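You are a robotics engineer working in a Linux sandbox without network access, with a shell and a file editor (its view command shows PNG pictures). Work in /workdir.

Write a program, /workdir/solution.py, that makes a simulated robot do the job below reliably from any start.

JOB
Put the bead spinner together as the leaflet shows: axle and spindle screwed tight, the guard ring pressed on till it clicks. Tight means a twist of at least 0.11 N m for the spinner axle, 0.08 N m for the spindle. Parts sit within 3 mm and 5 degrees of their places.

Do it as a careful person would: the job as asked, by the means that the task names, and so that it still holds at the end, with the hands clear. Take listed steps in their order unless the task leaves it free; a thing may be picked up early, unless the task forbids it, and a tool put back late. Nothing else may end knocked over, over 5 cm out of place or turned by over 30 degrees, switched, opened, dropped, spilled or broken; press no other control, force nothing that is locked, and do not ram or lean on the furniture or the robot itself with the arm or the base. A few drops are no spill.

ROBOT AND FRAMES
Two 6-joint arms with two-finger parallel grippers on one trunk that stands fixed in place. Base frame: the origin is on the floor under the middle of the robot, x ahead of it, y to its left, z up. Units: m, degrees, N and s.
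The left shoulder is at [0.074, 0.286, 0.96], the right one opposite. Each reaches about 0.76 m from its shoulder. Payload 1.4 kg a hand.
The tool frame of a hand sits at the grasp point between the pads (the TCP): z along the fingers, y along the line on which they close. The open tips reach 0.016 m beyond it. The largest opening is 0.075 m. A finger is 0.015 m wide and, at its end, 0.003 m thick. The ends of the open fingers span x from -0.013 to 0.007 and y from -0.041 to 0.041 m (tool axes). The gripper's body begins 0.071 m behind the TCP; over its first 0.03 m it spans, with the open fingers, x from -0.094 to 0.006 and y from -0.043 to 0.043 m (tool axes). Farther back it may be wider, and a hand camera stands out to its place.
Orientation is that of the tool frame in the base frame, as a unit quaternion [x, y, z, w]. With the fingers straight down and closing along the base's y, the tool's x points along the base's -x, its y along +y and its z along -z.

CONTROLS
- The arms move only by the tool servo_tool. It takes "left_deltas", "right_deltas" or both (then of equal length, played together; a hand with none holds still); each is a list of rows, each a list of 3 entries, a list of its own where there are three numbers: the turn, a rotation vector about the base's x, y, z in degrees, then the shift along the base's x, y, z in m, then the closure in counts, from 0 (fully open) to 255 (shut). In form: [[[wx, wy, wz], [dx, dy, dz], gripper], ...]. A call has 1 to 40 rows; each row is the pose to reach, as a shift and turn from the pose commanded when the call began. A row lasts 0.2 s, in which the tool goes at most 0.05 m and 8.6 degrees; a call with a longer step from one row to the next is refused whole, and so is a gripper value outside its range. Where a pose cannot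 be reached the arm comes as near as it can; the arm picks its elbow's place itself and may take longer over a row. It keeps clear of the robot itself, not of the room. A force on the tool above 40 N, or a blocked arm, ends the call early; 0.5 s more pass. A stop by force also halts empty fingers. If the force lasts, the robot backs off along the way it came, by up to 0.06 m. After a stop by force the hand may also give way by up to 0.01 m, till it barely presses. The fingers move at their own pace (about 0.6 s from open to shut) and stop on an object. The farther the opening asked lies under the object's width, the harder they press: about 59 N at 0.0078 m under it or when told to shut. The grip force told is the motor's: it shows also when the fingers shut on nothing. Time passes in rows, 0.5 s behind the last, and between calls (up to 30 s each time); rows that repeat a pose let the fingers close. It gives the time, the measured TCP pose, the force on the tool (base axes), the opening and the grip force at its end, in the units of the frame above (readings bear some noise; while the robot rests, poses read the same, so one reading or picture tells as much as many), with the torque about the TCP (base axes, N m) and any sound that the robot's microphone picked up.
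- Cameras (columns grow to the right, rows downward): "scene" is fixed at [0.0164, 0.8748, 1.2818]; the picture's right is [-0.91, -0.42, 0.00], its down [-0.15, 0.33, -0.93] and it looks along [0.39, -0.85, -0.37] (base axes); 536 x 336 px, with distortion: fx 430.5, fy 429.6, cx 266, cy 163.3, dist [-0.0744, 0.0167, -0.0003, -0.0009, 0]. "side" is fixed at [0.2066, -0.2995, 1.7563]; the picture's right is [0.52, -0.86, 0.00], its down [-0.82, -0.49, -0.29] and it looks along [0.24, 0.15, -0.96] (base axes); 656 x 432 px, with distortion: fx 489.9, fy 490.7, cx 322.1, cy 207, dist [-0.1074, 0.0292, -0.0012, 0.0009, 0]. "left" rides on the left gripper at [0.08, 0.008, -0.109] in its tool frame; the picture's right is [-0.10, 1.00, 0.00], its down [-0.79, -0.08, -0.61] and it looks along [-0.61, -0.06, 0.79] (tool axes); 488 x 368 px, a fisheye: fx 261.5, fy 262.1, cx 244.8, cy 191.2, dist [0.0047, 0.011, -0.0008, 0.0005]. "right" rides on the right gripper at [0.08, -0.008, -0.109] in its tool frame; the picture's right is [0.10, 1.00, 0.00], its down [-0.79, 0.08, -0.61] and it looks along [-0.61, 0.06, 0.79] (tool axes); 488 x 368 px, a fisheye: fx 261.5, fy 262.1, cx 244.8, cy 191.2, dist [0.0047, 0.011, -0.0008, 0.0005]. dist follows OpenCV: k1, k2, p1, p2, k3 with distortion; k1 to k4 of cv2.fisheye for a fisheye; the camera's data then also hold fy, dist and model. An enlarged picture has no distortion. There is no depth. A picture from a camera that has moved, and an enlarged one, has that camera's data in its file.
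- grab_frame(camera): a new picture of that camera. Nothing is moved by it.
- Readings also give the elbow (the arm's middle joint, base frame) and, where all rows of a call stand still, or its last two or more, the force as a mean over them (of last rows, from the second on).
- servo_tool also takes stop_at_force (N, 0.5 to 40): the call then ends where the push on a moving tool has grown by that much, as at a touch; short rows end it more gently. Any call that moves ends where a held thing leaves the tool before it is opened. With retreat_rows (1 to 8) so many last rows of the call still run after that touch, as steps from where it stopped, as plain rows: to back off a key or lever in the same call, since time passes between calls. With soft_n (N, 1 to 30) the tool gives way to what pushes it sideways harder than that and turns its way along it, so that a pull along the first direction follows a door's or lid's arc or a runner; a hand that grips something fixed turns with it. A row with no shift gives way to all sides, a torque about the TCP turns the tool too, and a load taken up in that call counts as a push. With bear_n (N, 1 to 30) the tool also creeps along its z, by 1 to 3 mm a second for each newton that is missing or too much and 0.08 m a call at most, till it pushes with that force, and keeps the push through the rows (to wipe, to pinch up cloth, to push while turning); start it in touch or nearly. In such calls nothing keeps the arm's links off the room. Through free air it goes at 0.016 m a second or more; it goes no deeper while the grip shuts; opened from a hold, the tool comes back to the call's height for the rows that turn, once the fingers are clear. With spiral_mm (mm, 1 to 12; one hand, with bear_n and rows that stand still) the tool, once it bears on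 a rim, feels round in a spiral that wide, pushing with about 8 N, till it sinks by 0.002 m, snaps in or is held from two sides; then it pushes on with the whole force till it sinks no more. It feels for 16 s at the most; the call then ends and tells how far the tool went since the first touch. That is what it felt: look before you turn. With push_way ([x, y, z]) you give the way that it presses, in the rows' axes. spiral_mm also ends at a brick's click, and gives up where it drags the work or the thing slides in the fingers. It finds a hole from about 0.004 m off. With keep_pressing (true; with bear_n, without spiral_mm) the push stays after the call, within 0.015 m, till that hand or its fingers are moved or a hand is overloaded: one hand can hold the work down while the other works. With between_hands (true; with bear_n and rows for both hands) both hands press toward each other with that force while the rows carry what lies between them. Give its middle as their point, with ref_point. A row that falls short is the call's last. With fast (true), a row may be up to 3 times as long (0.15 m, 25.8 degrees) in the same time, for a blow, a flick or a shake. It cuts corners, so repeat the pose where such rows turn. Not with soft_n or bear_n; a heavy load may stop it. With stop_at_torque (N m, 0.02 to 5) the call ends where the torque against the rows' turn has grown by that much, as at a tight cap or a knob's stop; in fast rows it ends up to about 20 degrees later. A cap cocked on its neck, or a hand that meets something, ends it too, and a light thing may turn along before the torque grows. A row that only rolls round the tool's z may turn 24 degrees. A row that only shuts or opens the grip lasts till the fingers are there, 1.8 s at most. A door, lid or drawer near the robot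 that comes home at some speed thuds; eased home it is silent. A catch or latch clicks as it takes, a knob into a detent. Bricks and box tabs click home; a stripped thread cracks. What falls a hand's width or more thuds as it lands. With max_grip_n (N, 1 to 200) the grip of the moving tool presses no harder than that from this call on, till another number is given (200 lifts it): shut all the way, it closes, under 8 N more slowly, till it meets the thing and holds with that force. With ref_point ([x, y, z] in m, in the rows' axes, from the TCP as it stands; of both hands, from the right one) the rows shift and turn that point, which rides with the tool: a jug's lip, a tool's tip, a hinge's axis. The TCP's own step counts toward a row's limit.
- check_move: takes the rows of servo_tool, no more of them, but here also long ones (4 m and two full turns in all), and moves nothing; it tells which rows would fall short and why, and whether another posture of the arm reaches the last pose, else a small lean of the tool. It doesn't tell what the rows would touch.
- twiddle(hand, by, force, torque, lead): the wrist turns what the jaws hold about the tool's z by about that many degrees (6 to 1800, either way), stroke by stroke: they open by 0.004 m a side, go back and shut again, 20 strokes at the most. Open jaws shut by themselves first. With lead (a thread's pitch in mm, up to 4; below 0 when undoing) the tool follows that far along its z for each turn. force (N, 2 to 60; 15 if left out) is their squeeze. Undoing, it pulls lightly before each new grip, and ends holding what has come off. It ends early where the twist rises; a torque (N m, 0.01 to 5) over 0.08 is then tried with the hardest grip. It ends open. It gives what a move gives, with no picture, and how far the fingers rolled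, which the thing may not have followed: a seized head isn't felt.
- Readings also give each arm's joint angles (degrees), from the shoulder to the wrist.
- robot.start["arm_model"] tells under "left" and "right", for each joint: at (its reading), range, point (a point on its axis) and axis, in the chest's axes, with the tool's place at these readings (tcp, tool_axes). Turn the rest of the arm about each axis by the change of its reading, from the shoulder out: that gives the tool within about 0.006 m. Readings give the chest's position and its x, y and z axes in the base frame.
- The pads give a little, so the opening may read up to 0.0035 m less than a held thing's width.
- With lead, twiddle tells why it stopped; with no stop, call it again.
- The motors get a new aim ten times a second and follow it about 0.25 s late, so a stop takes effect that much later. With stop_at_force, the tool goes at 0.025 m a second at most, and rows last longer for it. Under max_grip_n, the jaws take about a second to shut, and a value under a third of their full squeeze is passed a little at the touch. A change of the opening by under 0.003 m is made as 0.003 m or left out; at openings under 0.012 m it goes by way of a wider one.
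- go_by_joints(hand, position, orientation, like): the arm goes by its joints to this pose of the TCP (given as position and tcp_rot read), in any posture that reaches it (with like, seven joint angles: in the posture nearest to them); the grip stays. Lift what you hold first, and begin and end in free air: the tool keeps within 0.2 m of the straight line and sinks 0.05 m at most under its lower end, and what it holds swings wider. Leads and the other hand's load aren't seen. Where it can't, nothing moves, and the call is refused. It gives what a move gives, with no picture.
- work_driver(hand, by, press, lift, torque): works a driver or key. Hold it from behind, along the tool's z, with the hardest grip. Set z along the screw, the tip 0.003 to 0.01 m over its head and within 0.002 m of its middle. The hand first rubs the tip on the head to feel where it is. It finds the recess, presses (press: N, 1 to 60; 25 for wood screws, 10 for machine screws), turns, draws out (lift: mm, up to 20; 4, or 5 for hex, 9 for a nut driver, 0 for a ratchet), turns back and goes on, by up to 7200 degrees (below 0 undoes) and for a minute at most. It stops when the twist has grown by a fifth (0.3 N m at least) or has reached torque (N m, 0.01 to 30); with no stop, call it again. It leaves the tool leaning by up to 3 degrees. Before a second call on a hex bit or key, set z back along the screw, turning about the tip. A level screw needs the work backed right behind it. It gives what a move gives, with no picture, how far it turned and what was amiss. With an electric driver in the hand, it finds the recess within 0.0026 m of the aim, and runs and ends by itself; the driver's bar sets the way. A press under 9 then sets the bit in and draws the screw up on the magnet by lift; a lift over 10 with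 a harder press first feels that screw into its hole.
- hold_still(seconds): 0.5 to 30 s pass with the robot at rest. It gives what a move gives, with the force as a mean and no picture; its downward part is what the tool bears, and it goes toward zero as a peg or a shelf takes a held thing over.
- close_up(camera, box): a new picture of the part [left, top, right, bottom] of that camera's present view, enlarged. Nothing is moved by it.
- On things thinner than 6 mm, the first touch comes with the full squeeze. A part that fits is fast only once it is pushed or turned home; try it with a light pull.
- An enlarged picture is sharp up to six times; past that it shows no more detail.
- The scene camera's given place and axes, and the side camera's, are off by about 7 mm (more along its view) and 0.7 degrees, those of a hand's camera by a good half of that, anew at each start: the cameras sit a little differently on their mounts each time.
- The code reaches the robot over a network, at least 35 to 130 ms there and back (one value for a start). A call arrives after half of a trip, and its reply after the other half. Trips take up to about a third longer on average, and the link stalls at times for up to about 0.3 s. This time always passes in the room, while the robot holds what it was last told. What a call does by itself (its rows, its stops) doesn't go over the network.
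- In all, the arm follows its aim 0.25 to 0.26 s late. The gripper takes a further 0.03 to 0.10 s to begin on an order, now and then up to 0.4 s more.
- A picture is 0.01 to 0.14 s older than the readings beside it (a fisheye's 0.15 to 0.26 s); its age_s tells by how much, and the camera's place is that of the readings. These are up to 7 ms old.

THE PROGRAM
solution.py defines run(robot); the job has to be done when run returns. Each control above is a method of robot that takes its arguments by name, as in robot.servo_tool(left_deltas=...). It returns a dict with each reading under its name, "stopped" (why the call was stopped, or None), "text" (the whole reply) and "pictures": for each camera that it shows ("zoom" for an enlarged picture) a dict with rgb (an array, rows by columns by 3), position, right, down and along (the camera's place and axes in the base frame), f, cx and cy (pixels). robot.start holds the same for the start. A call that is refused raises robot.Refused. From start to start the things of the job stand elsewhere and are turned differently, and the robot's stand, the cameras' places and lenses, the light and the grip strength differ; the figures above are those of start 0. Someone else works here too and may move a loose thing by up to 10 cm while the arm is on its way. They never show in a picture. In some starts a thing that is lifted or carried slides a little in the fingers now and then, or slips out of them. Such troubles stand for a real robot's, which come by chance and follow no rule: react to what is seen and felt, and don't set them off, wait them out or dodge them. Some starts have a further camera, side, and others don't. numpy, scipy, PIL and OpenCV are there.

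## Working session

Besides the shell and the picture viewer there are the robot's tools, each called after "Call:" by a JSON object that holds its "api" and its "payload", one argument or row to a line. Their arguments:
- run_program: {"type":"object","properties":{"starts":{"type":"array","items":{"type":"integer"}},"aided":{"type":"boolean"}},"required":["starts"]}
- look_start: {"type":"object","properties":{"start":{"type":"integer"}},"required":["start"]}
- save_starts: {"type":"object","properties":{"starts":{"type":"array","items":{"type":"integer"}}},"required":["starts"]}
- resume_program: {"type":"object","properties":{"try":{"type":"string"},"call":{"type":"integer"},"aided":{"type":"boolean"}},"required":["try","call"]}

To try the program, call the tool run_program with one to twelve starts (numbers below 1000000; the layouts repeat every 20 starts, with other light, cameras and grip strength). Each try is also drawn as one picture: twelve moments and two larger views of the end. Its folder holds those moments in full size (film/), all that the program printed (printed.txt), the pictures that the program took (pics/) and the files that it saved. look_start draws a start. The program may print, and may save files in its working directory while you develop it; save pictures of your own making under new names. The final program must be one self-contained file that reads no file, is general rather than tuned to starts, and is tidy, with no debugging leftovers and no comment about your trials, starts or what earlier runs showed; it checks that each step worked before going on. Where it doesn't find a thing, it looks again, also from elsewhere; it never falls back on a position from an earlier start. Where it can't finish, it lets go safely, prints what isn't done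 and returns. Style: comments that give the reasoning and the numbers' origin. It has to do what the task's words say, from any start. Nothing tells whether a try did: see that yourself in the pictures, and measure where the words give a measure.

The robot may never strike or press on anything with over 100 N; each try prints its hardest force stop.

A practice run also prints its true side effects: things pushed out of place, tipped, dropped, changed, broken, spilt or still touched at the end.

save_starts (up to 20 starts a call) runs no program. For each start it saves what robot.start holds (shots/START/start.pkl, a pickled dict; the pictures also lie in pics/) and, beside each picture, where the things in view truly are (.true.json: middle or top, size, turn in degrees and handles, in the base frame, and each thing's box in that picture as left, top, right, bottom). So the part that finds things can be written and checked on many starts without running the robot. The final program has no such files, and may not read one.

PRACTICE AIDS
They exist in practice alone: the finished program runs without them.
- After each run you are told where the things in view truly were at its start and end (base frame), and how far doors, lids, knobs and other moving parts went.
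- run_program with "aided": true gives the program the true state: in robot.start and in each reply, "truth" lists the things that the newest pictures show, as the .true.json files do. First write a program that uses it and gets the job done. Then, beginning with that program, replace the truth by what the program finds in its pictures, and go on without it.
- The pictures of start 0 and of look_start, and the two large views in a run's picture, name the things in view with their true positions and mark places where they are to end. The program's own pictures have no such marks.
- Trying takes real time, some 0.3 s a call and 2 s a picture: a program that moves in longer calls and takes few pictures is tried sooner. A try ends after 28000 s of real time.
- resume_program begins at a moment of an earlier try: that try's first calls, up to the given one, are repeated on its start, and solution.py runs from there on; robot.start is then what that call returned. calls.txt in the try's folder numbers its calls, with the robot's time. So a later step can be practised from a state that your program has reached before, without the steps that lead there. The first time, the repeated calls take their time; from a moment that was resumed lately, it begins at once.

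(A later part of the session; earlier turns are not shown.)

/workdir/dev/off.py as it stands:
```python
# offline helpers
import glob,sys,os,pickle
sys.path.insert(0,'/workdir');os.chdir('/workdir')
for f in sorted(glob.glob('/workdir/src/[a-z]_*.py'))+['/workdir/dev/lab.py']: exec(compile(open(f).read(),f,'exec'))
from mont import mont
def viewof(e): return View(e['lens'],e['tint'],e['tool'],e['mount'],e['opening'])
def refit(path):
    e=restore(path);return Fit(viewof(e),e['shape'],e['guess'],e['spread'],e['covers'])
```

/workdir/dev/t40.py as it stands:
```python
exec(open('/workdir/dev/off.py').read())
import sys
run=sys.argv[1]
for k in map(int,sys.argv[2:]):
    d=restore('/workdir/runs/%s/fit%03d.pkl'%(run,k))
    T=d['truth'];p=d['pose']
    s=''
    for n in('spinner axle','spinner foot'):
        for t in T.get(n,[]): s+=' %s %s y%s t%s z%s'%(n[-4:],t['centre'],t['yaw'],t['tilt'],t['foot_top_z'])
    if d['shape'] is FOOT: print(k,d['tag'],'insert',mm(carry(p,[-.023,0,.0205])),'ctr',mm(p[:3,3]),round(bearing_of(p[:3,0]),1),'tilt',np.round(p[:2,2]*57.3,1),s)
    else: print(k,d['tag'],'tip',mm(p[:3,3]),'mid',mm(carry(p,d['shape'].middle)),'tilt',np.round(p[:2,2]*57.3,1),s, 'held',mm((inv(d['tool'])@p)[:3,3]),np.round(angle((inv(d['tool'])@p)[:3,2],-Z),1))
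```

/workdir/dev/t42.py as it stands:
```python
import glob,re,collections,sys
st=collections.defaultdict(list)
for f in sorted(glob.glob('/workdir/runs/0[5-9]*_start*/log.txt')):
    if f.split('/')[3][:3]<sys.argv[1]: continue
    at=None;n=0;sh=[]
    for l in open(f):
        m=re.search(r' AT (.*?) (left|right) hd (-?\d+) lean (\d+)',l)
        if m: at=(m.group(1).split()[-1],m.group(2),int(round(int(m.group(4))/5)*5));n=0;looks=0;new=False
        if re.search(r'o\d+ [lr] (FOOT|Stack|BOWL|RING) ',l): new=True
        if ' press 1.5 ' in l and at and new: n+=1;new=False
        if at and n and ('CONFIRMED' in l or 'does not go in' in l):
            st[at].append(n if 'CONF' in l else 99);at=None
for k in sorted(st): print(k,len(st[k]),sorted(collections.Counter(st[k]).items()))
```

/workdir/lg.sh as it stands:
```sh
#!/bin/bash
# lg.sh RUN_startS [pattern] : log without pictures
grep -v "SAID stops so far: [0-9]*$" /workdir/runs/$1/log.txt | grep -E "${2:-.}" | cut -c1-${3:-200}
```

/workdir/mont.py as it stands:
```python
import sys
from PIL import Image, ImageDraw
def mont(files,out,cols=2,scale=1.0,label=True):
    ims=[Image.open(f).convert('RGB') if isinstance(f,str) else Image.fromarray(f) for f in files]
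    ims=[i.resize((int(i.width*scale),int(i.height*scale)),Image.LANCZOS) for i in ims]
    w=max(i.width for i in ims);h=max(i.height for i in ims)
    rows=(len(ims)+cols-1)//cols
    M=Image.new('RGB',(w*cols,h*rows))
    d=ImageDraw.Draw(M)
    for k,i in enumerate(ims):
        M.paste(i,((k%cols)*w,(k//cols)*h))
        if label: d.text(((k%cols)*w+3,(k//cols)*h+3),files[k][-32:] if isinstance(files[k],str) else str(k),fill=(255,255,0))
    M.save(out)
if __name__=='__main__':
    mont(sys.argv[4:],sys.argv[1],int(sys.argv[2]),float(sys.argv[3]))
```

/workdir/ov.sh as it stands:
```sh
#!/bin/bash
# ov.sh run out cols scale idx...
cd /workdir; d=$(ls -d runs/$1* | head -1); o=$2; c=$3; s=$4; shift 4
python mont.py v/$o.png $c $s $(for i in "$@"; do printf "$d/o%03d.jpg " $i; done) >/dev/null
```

```bash
cd /workdir && grep -A22 -E "^--- (154|155|156) " runs/061_start228/replies.txt | grep -E "^---|right_position|right_wrist_force|stopped|leant|reach" | cut -c1-200; ./ov.sh 061_start224 f224 4 0.8 60 61 62 63 >/dev/null; ./lg.sh 061_start224 "DROPPED|FOUND|TROUBLE" 260 | head -n 5; ./lg.sh 061_start220 "DROPPED|FOUND|TROUBLE|INSPECTED| BEARING|AT " 230 | sed -n '8,32p'
```

```text
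--- 154 servo_tool {'right_deltas': (2, array([ 0. , -0. ,  0.1]), array([-0.6,  0.5,  3.6]), 255)}
right_position: [0.5522, 0.038, 0.8194]
right_wrist_force: [2.3, 1.0, -2.1]
--- 155 servo_tool {'right_deltas': (5, array([-1.4,  2.1,  0.1]), array([ -7.1,  -5.1, -17.2]), 255)}
right_position: [0.55, 0.0372, 0.8177]
right_wrist_force: [-1.4, -0.7, -0.5]
--- 156 servo_tool {'right_deltas': (6, array([ 1.7, -2.5,  0.1]), array([ 7.9,  5.6, 29.9]), 255)}
right_position: [0.5451, 0.0347, 0.8209]
right_wrist_force: [0.1, 0.2, -4.3]
--- 157 servo_tool {'right_deltas': (6, array([-0.1,  0.2, -0.2]), array([-2.4, -1.3, 49.4]), 255)}
  16   28.9 FOUND foot [ 540.7 -104.3] -94 rack [ 518.9 -232.3] axle (480, -324, 750, -36, 104) earing (427, -229, 768, 0, 0) sleeve (471, -229, 773, 0, 0) earing (512, -230, 768, 0, 0) bowl (580, 112, 769, 0, 0) d ring (449, 72, 752, 0, 0) pindle (385, -293, 
 177  379.0 DROPPED first bearing 9 10 [536.1 -89.6 838.2] T:earing [0.512, -0.23] y90 t0 z0.765 T:earing [0.529, -0.092] y-175 t90 z0.757
 177  379.0 TROUBLE test drop [('<lambda>', 2106), ('slide_on', 1934), ('mount', 1838), ('put', 2275), ('put_in', 1746), ('travel', 1405), ('fol', 2280)]
 193  411.9 FOUND foot [ 532.1 -103.6] -97 rack [ 525.4 -236.4] earing None sleeve (476, -235, 773, 0, 0) earing (518, -236, 768, 0, 0) bowl (573, 110, 769, 0, 0) d ring (446, 66, 752, 0, 0) pindle (391, -299, 749, 166, 96) needle (611, -235, 769, 0, 0)
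 207  445.5 FOUND foot [ 532.  -103.6] -97 rack [ 522.9 -235.2] earing None sleeve (474, -234, 777, 0, 0) earing (516, -233, 772, 0, 0) bowl (577, 109, 769, 0, 0) d ring (448, 67, 752, 0, 0) pindle (392, -297, 749, 164, 96) needle (606, -234, 773, 0, 0)
 164  343.7   o042 r BEARING 0.71/390 s0.8 [ 0.1  0.9  0.1 -0.4  0.7 -0. ]
 165  345.9 AT first bearing right hd -49 lean 30 room 51 miss [-0.5 -0.2  0.7]
 168  350.2   o043 r BEARING 0.87/424 s1.8 [ 0.5  1.   0.6 -0.4  0.6 -0.1]
 174  359.5 DROPPED first bearing 10 12 [539.4 -82.6 835.3] T:earing [0.482, -0.247] y85 t0 z0.765 T:earing [0.536, -0.081] y157 t90 z0.761
 174  359.5 TROUBLE test drop [('<lambda>', 2106), ('slide_on', 1934), ('mount', 1838), ('put', 2275), ('put_in', 1746), ('travel', 1405), ('fol', 2280)]
 190  391.1 FOUND foot [550.6 -88.9] -93 rack [ 490.1 -250.8] earing (542, -93, 765, 0, 0) sleeve (442, -245, 775, 0, 0) earing (483, -250, 771, 0, 0) bowl (552, 101, 769, 0, 0) d ring (401, 102, 752, 0, 0) pindle (396, -151, 749,
 192  399.6 TROUBLE the first bearing is not where it should be [('<lambda>', 2106), ('slide_on', 1934), ('mount', 1830), ('locate', 1822), ('new', 2211), ('inspect', 1499), ('lose', 1591)]
 207  431.1 FOUND foot [551.6 -87.9] -93 rack [ 490.3 -250. ] earing None sleeve (442, -245, 777, 0, 0) earing (482, -247, 773, 0, 0) bowl (554, 101, 769, 0, 0) d ring (404, 104, 752, 0, 0) pindle (397, -148, 749, 84, 96) needle (
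 221  463.6 FOUND foot [552.1 -88.8] -93 rack [ 490.4 -251.3] earing (549, -74, 765, 0, 0) sleeve (442, -244, 777, 0, 0) earing (483, -251, 773, 0, 0) bowl (555, 100, 769, 0, 0) d ring (404, 102, 752, 0, 0) pindle (397, -152, 749,
 223  474.7 TROUBLE the first bearing is not where it should be [('<lambda>', 2106), ('slide_on', 1934), ('mount', 1830), ('locate', 1822), ('new', 2211), ('inspect', 1499), ('lose', 1591)]
 238  505.0 FOUND foot [551.9 -90.3] -93 rack [ 491.1 -252.1] earing (544, -100, 765, 0, 0) sleeve (442, -246, 776, 0, 0) earing (483, -250, 771, 0, 0) bowl (554, 99, 769, 0, 0) d ring (404, 101, 752, 0, 0) pindle (396, -154, 749,
 240  515.4 TROUBLE the first bearing is not where it should be [('<lambda>', 2106), ('slide_on', 1934), ('mount', 1830), ('locate', 1822), ('new', 2211), ('inspect', 1499), ('lose', 1591)]
 255  547.0 FOUND foot [552.5 -89. ] -93 rack [ 490.9 -250.9] earing None sleeve (443, -245, 777, 0, 0) earing (484, -249, 773, 0, 0) bowl (555, 100, 769, 0, 0) d ring (405, 103, 752, 0, 0) pindle (398, -148, 749, 84, 96) needle (
 269  580.9 FOUND foot [552.8 -89.7] -93 rack [ 490.4 -251.9] earing (551, -77, 765, 0, 0) sleeve (441, -244, 777, 0, 0) earing (483, -251, 773, 0, 0) bowl (556, 99, 769, 0, 0) d ring (405, 101, 752, 0, 0) pindle (398, -150, 749, 
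 272  595.4 TROUBLE the first bearing is not where it should be [('<lambda>', 2106), ('slide_on', 1934), ('mount', 1830), ('locate', 1822), ('new', 2211), ('inspect', 1499), ('lose', 1591)]
 286  619.6 FOUND foot [552.  -89.8] -93 rack [ 490.7 -251.6] earing (543, -99, 765, 0, 0) sleeve (442, -246, 776, 0, 0) earing (483, -251, 771, 0, 0) bowl (554, 99, 769, 0, 0) d ring (403, 101, 752, 0, 0) pindle (398, -149, 749, 
 288  629.0 TROUBLE the first bearing is not where it should be [('<lambda>', 2106), ('slide_on', 1934), ('mount', 1830), ('locate', 1822), ('new', 2211), ('inspect', 1499), ('lose', 1591)]
 303  660.8 FOUND foot [552.9 -90.1] -93 rack [ 491.2 -251.9] earing None sleeve (443, -246, 777, 0, 0) earing (484, -250, 772, 0, 0) bowl (556, 99, 769, 0, 0) d ring (406, 102, 752, 0, 0) pindle (398, -153, 749, 85, 96) needle (5
 317  693.9 FOUND foot [552.8 -90.1] -93 rack [ 490.6 -252.1] earing None sleeve (441, -245, 777, 0, 0) earing (484, -252, 772, 0, 0) bowl (556, 98, 769, 0, 0) d ring (405, 101, 752, 0, 0) pindle (399, -149, 749, 84, 96) needle (5
 317  693.9 TROUBLE the first bearing is not to be seen [('<lambda>', 2106), ('slide_on', 1934), ('mount', 1830), ('locate', 1820)]
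 331  729.1 FOUND foot [552.7 -90.9] -93 rack [ 491.2 -252.2] earing (549, -77, 765, 0, 0) sleeve (443, -247, 775, 0, 0) earing (484, -251, 771, 0, 0) bowl (555, 98, 769, 0, 0) d ring (405, 100, 752, 0, 0) pindle (398, -153, 749, 
 333  740.4 TROUBLE the first bearing is not where it should be [('<lambda>', 2106), ('slide_on', 1934), ('mount', 1830), ('locate', 1822), ('new', 2211), ('inspect', 1499), ('lose', 1591)]
 348  772.6 FOUND foot [553.  -89.7] -93 rack [ 490.9 -251.4] earing None sleeve (442, -244, 777, 0, 0) earing (484, -250, 772, 0, 0) bowl (556, 99, 769, 0, 0) d ring (406, 102, 752, 0, 0) pindle (399, -153, 749, 84, 96) needle (5
```

```bash
cd /workdir && ./lg.sh 061_start228 . 150 | sed -n '/INSPECTED/,/FAKED/p' | grep -v "^$" | tail -n 48 | head -n 40; python dev/t40.py 061_start228 17 18 19 20 21 22 23 24 2>&1 | tail -n 12
```

```text
 305  537.6 twist 4 0.26 T:r axle [0.476, -0.006] y160 t0 z0.752 T:r foot [0.461, -0.024] y-130 t0 z0.74
 309  542.8   o074 r sight 0.98/130 s1.6 [-4.  -1.4 -0.   0.1 -0.2 -0.6]
 310  542.8   o075 r AXLE 0.53/217 s0.4 [ 0.4  0.7 -0.2  0.1 -0.1 -0. ]
 310  542.8 CONFIRMED axle T:r axle [0.475, -0.007] y160 t0 z0.752 T:r foot [0.461, -0.024] y-130 t0 z0.74
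 310  542.8 DUMP 2
 310  542.8 STEP 2 slide the first bearing on
 314  550.3   o076 r BEARING 0.65/327 s1.3 [ 1.4 -2.6 -3.3 -0.1  0.3 -0. ]
 316  552.1   o077 r BEARING 0.66/452 s0.7 [-0.6 -0.4 -0.7 -0.1  0.3  0. ]
 317  554.3 AT first bearing right hd 29 lean 15 room 63 miss [ 0.5  0.1 -1.8]
 318  556.2 shut right 0.0208
 320  558.6   o078 r BEARING 0.90/449 s1.4 [-0.   1.   0.5  0.7  0.6 -0. ]
 322  561.1   o079 r sight 1.00/122 s1.2 [-1.2  0.4 -0.  -0.  -0.2 -0. ]
 323  561.1   o080 r BEARING 0.79/448 s0.1 [-0.1 -0.   0.1  0.1  0.   0. ]
 326  563.6   o081 r Stack 0.53/214 s1.2 [ 0.1  1.4 -0.   0.  -0.2 -0. ]
 327  563.6   o082 r BEARING 0.82/450 s0.0 [-0. -0.  0. -0.  0.  0.]
 329  565.1   o083 r Stack 0.51/205 s1.3 [-1.1 -0.3 -0.7  0.  -0.   0. ]
 334  570.9 press 1.5 short [-1.3 -2.2 -4.7]
 335  572.6 press 1.5 short [-1.7 -1.8 -4.8]
 336  574.4 press 1.5 short [-1.3 -1.7 -4.6]
 337  576.3 press 1.5 short [-0.8 -3.6 -4.2]
 340  580.0   o084 r sight 1.00/125 s0.8 [-0.2 -0.4  0.   0.  -0.1 -0.1]
 341  580.0   o085 r BEARING 0.63/318 s0.2 [-0.2 -0.2  0.4  0.1  0.  -0. ]
 341  580.0 CONFIRMED first bearing T:earing [0.512, -0.143] y98 t0 z0.765 T:earing [0.475, -0.007] y110 t0 z0.774 T:r foot [0.46, -0.024] y-130 t0 z0
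 341  580.0 DUMP 3
 341  580.0 STEP 3 slide the sleeve on
 341  580.0 TROUBLE no arm has room at the sleeve [('<lambda>', 2107), ('slide_on', 1934), ('mount', 1833), ('fetch', 1663), ('lay_ready', 1659), ('la
 342  611.5 TROUBLE no arm has room at the sleeve [('<lambda>', 2107), ('slide_on', 1934), ('mount', 1833), ('fetch', 1663), ('lay_ready', 1659), ('la
 343  643.3 TROUBLE no arm has room at the sleeve [('<lambda>', 2107), ('slide_on', 1934), ('mount', 1833), ('fetch', 1663), ('lay_ready', 1659), ('la
 343  643.3 TROUBLE no arm has room at the sleeve [('<lambda>', 2107), ('slide_on', 1934), ('mount', 1833), ('fetch', 1663), ('lay_ready', 1659), ('la
 346  682.3   o086 l sight 0.95/149 s1.6 [-0.7  4.4  0.2 -0.3  0.6 -0.8]
 348  685.8   o087 l sight 0.78/133 s1.0 [ 0.4  0.7  0.3 -0.   0.4  0.3]
 350  689.5   o088 l sight 0.97/126 s1.5 [ 0.8  1.1  0.  -0.3  0.5 -0.3]
 353  697.0   o089 r sight 0.95/101 s1.4 [-2.4 -2.2 -0.1  0.1 -0.2 -0.1]
 355  700.4   o090 r sight 1.00/59 s2.0 [-1.  -1.3  0.4  0.5  0.1 -0.1]
 357  702.6   o091 r sight 0.99/126 s1.3 [-0.5 -0.9  0.1  0.3  0.1  0.1]
 357  702.6 FOUND foot [453.1 -27.2] -130 rack [ 510.2 -144.8] sleeve (646, -121, 748, 0, 0) earing (502, -146, 771, 0, 0) bowl (573, 224, 769, 0, 0) 
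 357  702.6 TROUBLE no arm has room at the sleeve [('<lambda>', 2107), ('slide_on', 1934), ('mount', 1833), ('fetch', 1663), ('lay_ready', 1659), ('la
 357  702.6 TROUBLE no arm has room at the sleeve [('<lambda>', 2107), ('slide_on', 1934), ('mount', 1833), ('fetch', 1663), ('lay_ready', 1659), ('la
 357  702.6 TROUBLE no arm has room at the sleeve [('<lambda>', 2107), ('slide_on', 1934), ('mount', 1833), ('fetch', 1663), ('lay_ready', 1659), ('la
 357  702.6 TROUBLE no arm has room at the sleeve [('<lambda>', 2107), ('slide_on', 1934), ('mount', 1833), ('fetch', 1663), ('lay_ready', 1659), ('la
17 r AXLE tip [546.9 -57.  781.1] mid [547.3 -56.8 808.2] tilt [0.8 0.4]  axle [0.554, -0.057, 0.807] y158.0 t2 z[0.779, 0.834] foot [0.562, 0.007, 0.75] y-93.0 t0 z[0.74, 0.761] held [27.7  0.3 38.3] 43.6
18 r sight insert [552.1  30.2 760.4] ctr [551.3   7.3 739.8] -92.5 tilt [-0.6 -0.2]  axle [0.56, 0.029, 0.816] y175.0 t1 z[0.788, 0.843] foot [0.562, 0.007, 0.75] y-93.0 t0 z[0.74, 0.761]
19 r AXLE tip [548.9  30.7 788.8] mid [549.2  30.6 815.9] tilt [ 0.7 -0.2]  axle [0.56, 0.029, 0.816] y175.0 t1 z[0.788, 0.843] foot [0.562, 0.007, 0.75] y-93.0 t0 z[0.74, 0.761] held [27.7  0.3 38.3] 43.5
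20 r FOOT insert [552.   32.1 761.1] ctr [550.9   9.1 740.6] -92.8 tilt [ 0.  -0.1]  axle [0.562, 0.03, 0.817] y176.0 t1 z[0.79, 0.845] foot [0.562, 0.007, 0.75] y-93.0 t0 z[0.74, 0.761]
21 r AXLE tip [551.4  30.9 790.9] mid [551.3  30.9 818. ] tilt [-0.2  0. ]  axle [0.562, 0.03, 0.817] y176.0 t1 z[0.79, 0.845] foot [0.562, 0.007, 0.75] y-93.0 t0 z[0.74, 0.761] held [27.6  0.3 38.4] 43.4
22 r FOOT insert [553.1  32.6 761. ] ctr [551.9   9.6 740.5] -92.5 tilt [ 0.3 -0.2]  axle [0.562, 0.031, 0.795] y176.0 t1 z[0.767, 0.822] foot [0.562, 0.007, 0.75] y-93.0 t0 z[0.74, 0.761]
23 r AXLE tip [551.4  31.  764.6] mid [551.3  30.9 791.7] tilt [-0.1 -0.2]  axle [0.56, 0.03, 0.79] y176.0 t1 z[0.763, 0.818] foot [0.562, 0.007, 0.75] y-93.0 t0 z[0.74, 0.761] held [27.3  0.3 38.8] 42.6
24 r FOOT insert [553.   32.8 761.3] ctr [552.    9.8 740.8] -92.3 tilt [ 0.2 -0.1]  axle [0.563, 0.031, 0.797] y176.0 t2 z[0.77, 0.825] foot [0.562, 0.007, 0.75] y-93.0 t0 z[0.74, 0.761]
```

```bash
cd /workdir && ./lg.sh 061_start229 . 210 | sed -n '/STEP 9/,$p' | grep -E "DROPPED|FOUND|TROUBLE|INSPECTED|HOOK|hookview|MOVE|AT |NEEDLE" | head -n 44; echo; ./lg.sh 061_start221 . 250 | sed -n '/STEP 9/,$p' | grep -E "DROPPED|FOUND|TROUBLE|INSPECTED|HOOK|MOVE|AT " | head -n 14
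```

```text
 571 1224.6   o143 r NEEDLE 0.92/61 s2.1 [ 6.6 -2.4 -3.4  0.3 -1.   0. ]
 571 1224.6 hookview 198.0 8.7 0.0 hd 24
 573 1228.5   o144 r NEEDLE 0.93/58 s2.1 [ 0.3  1.1 -3.9  0.9 -0.8 -0. ]
 573 1228.5 hookview 199.5 15.1 1.9 hd 73
 573 1228.5 HOOK 198.6 world -161.4 T:needle [0.549, -0.081] y110 t0 z0.744 T:r foot [0.481, 0.063] y-98 t0 z0.74
 573 1228.5 MOVE right lean 45 (1, True, 20)
 577 1236.4   o145 r NEEDLE 0.93/81 s0.9 [ 0.9 -1.3 -1.9 -0.2 -0.4 -0. ]
 579 1238.7   o146 r NEEDLE 0.96/119 s0.6 [ 0.1 -1.   0.5 -0.1 -0.4  0. ]
 580 1241.0 AT needle right hd 9 lean 45 room 73 miss [0.5 0.1 0.4]
 588 1256.1 DROPPED needle 9 18 [520.2 -51.2 828.1] T:needle [0.486, -0.019] y-164 t56 z0.738
 588 1256.1 TROUBLE test drop [('stand_needle', 2069), ('mount', 1838), ('put', 2275), ('put_in', 1746), ('travel', 1405), ('fol', 2280)]
 604 1291.6 FOUND foot [488.7  59.2] -99 rack [471.8 -93.4] needle (502, -32, 746, -73, 89)
 608 1304.5 INSPECTED needle [502.7 -41.2 757.9] -63 129 T:needle [0.486, -0.019] y-164 t56 z0.738
 612 1311.3   o153 r NEEDLE 0.72/104 s0.3 [ 1.5 -0.7  0.5 -0.1 -0.  -0.5]
 614 1313.6   o154 r NEEDLE 0.66/105 s0.7 [-1.4  0.7 -0.5 -0.  -0.   1.1]
 615 1315.9 AT needle right hd 95 lean 48 room 46 miss [-0.7  0.5 -0.5]
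 626 1337.6 INSPECTED needle [370.3 -26.5 746. ] 150 89 T:needle [0.387, -0.036] y61 t90 z0.739
 629 1346.8   o155 l NEEDLE 0.81/99 s2.2 [-2.3 -0.4 -3.4 -1.2 -2.1 -0.7]
 629 1346.8 hookview 253.5 6.3 5.1 hd 26
 631 1353.8   o156 l NEEDLE 0.75/97 s1.4 [-1.2 -2.9  2.5 -0.  -0.1 -0.4]
 631 1353.8 hookview 250.5 0.5 0.4 hd -125
 634 1365.1   o157 r NEEDLE 0.85/107 s3.1 [ 1.1  1.7 -6.  -0.5 -0.8  0.1]
 634 1365.1 hookview 274.5 6.0 5.3 hd -25
 634 1365.1 TROUBLE the needle's hook is not to be seen [('stand_needle', 2072), ('new', 2211), ('see_hook', 2027)]
 637 1374.3 INSPECTED needle [368.1 -21.4 746. ] 150 89 T:needle [0.387, -0.036] y61 t90 z0.739
 640 1384.8   o158 l NEEDLE 0.82/99 s2.9 [ 1.5 -6.2 -5.3 -0.3 -0.5 -0.8]
 640 1384.8 hookview 268.5 6.5 4.2 hd 26
 642 1391.3   o159 l NEEDLE 0.75/97 s1.8 [ 1.  -7.8  2.3  0.2  0.4 -1.1]
 642 1391.3 hookview 42.0 2.6 0.5 hd -124
 645 1403.7   o160 r NEEDLE 0.76/101 s0.6 [-0.1 -0.5  1.   0.4  0.7 -0.1]
 645 1403.7 hookview 13.5 1.2 -0.9 hd -234
 645 1403.7 TROUBLE the needle's hook is not to be seen [('stand_needle', 2072), ('new', 2211), ('see_hook', 2027)]
 648 1409.8 INSPECTED needle [368.9 -23.7 746. ] 150 89 T:needle [0.387, -0.036] y61 t90 z0.739
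 651 1419.6   o161 l NEEDLE 0.83/99 s2.9 [ 1.5 -3.5 -5.5 -0.5 -0.9 -0.3]
 651 1419.6 hookview 268.5 6.3 4.8 hd 26
 653 1426.7   o162 l NEEDLE 0.74/97 s1.6 [ 0.4 -5.3  2.6  0.   0.1 -0.6]
 653 1426.7 hookview 42.0 1.2 -1.5 hd -124
 655 1432.3   o163 l NEEDLE 0.81/86 s1.7 [ 2.1 -3.  -3.1 -0.1 -0.2 -0.1]
 655 1432.3 hookview 279.0 8.3 6.1 hd -25
 655 1432.3 TROUBLE the needle's hook is not to be seen [('stand_needle', 2072), ('new', 2211), ('see_hook', 2027)]
 669 1459.3 FOUND foot [488.4  57.8] -99 rack [475.9 -87.2] needle (370, -27, 746, -35, 89)
 671 1468.0 INSPECTED needle [369.  -22.4 746. ] -29 89 T:needle [0.387, -0.036] y61 t90 z0.739
 675 1477.2   o170 r NEEDLE 0.88/149 s1.8 [ 4.9 -4.7 -4.3 -0.  -0.  -0.5]
 677 1479.5   o171 r NEEDLE 0.84/178 s0.9 [ 1.   0.1  0.9  0.1  0.3 -0. ]

 542 1098.0 HOOK 192.6 world -167.4 T:needle [0.546, -0.238] y101 t0 z0.744 T:r foot [0.504, -0.038] y-87 t0 z0.74
 542 1098.0 MOVE right lean 45 (0, False, 4)
 550 1111.8 AT needle right hd 0 lean 45 room 62 miss [0.9 0.6 0.7]
 558 1129.1 HOOK 232.7 world -127.3 T:needle [0.548, -0.242] y142 t0 z0.744 T:r foot [0.504, -0.038] y-87 t0 z0.74
 558 1129.1 MOVE right lean 55 (32, True, np.float64(17.72960645288929))
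 565 1142.6 AT needle right hd -39 lean 55 room 43 miss [0.9 0.4 0.5]
 573 1158.6 DROPPED needle 15 26 [ 517.1 -167.9  805.4] T:needle [0.555, -0.115] y121 t90 z0.739
 573 1158.6 TROUBLE test drop [('stand_needle', 2069), ('mount', 1838), ('put', 2275), ('put_in', 1746), ('travel', 1405), ('fol', 2280)]
 589 1191.7 FOUND foot [504.7 -35.6] -87 rack [ 467.8 -222.1] needle (540, -130, 744, 36, 90)
 591 1201.3 INSPECTED needle [ 537.5 -130.9  746. ] 31 89 T:needle [0.555, -0.115] y121 t90 z0.739
 591 1201.3 TROUBLE no arm has room at the needle [('stand_needle', 2071), ('lay_ready', 1659), ('lay_anew', 1701)]
 594 1208.0 INSPECTED needle [ 539.8 -134.7  746. ] 31 89 T:needle [0.555, -0.115] y121 t90 z0.739
 594 1208.0 TROUBLE no arm has room at the needle [('stand_needle', 2071), ('lay_ready', 1659), ('lay_anew', 1701)]
 597 1215.5 INSPECTED needle [ 538.4 -130.6  746. ] 31 89 T:needle [0.555, -0.115] y121 t90 z0.739
```

```bash
cd /workdir && ./lg.sh 061_start228 . 130 | sed -n '1,/FAKED/p' | tail -n 36; python dev/t42.py 056 | grep -E "axle|spindle"; ./ov.sh 061_start228 f228 4 1 21 22 23 24
```

```text
  52   86.1   o016 r AXLE 0.76/205 s0.9 [-0.6  0.  -0.9  0.1 -0.4  0. ]
  53   88.3 AT axle right hd 19 lean 44 room 74 miss [ 0.1 -0.3  0.7]
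  54   90.7 shut right 0.0068
  56   93.1   o017 r AXLE 0.76/168 s1.4 [ 0.1  0.9 -0.3 -0.  -0.4 -0.1]
  58   95.2   o018 r sight 0.89/185 s2.0 [-1.1 -1.  -0.2  0.2 -0.6 -0.4]
  59   95.2   o019 r AXLE 0.82/168 s2.9 [-0.9  1.9  0.1  0.2  0.  -0.1]
  61   96.5   o020 r FOOT 0.85/96 s1.7 [-0.3  1.9  0.6  0.1  0.  -0.4]
  62   96.5   o021 r AXLE 0.84/170 s0.2 [ 0.1  0.1 -0.  -0.  -0.2 -0. ]
  66   99.7   o022 r FOOT 0.92/108 s1.4 [ 1.   0.5 -0.1  0.1  0.3  0.3]
  71  105.2 press 1.5 short [-0.6 -0.8  2. ]
  73  107.0   o023 r AXLE 0.81/166 s1.0 [ 0.4  0.9  0.3  0.5 -0.5 -0. ]
  78  110.9   o024 r FOOT 0.94/103 s0.6 [ 0.1  0.2  0.3 -0.1 -0.1  0.2]
  83  116.5 press 1.5 short [0.7 0.9 3. ]
  85  118.3   o025 r AXLE 0.82/168 s0.7 [ 0.4  0.7  0.3  0.4 -0.4 -0. ]
  87  119.4   o026 r FOOT 0.93/107 s1.0 [ 0.7 -0.4  0.7  0.1 -0.  -0.1]
  89  122.0 press 1.5 short [1.5 0.4 2.3]
  91  123.8   o027 r AXLE 0.82/170 s1.1 [-0.2  0.4  0.1 -0.5  0.6 -0. ]
  93  125.0   o028 r FOOT 0.93/105 s2.1 [ 1.2 -1.7  0.1  0.  -0.  -0.1]
  98  130.5 press 1.5 short [1.4 1.  2.3]
 100  132.3   o029 r AXLE 0.83/167 s1.6 [ 0.2  0.9  0.2  1.  -1.1 -0.1]
 103  134.3   o030 r FOOT 0.94/103 s0.6 [-0.5 -0.1  0.1 -0.2 -0.   0.1]
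 108  139.9 press 1.5 short [-0.5 -0.3  2.1]
 110  141.7   o031 r AXLE 0.82/166 s1.3 [-0.4  0.3  0.1 -0.7  1.  -0. ]
 115  145.7   o032 r FOOT 0.93/103 s0.5 [-0.3  0.4 -0.3  0.1  0.1 -0. ]
 120  151.2 press 1.5 short [-0.8  1.1  2.8]
 122  153.0   o033 r AXLE 0.82/170 s1.0 [-0.1  0.7  0.2 -0.   0.2 -0. ]
 126  156.0   o034 r FOOT 0.93/105 s1.0 [ 0.6 -0.7  0.1  0.  -0.  -0.1]
 131  161.6 press 1.5 short [-0.2  0.3  1.8]
 133  163.3   o035 r AXLE 0.80/167 s1.0 [ 0.3  0.6  0.1  0.6 -0.8 -0. ]
 138  167.3   o036 r FOOT 0.95/98 s2.1 [-1.3  1.6 -0.5 -0.1  0.1  0.2]
 143  172.8 press 1.5 short [ 1.8 -0.3  2.8]
 145  174.6   o037 r AXLE 0.82/168 s1.1 [-0.6  0.3 -0.  -0.4  0.6 -0. ]
 150  178.6   o038 r FOOT 0.92/103 s1.3 [-0.3  0.7 -1.1 -0.1  0.   0. ]
 154  182.7 MISS right [0.5 0.4 4.8]
 155  184.2 press 1.5 short [-3.6 -1.6 -0.2]
 155  184.2 FAKED axle
('axle', 'left', 25) 1 [(2, 1)]
('axle', 'left', 30) 5 [(1, 1), (2, 2), (5, 1), (99, 1)]
('axle', 'left', 35) 7 [(1, 5), (2, 1), (3, 1)]
('axle', 'left', 45) 4 [(1, 2), (3, 1), (5, 1)]
('axle', 'left', 50) 1 [(3, 1)]
('axle', 'left', 55) 1 [(99, 1)]
('axle', 'right', 25) 10 [(1, 7), (2, 2), (6, 1)]
('axle', 'right', 30) 6 [(1, 4), (2, 1), (4, 1)]
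('axle', 'right', 35) 15 [(1, 10), (2, 2), (3, 2), (4, 1)]
('axle', 'right', 45) 8 [(1, 5), (2, 1), (4, 1), (99, 1)]
('axle', 'right', 55) 3 [(1, 1), (5, 2)]
('spindle', 'left', 20) 9 [(1, 3), (2, 4), (4, 2)]
('spindle', 'right', 20) 15 [(1, 9), (2, 2), (3, 4)]
```

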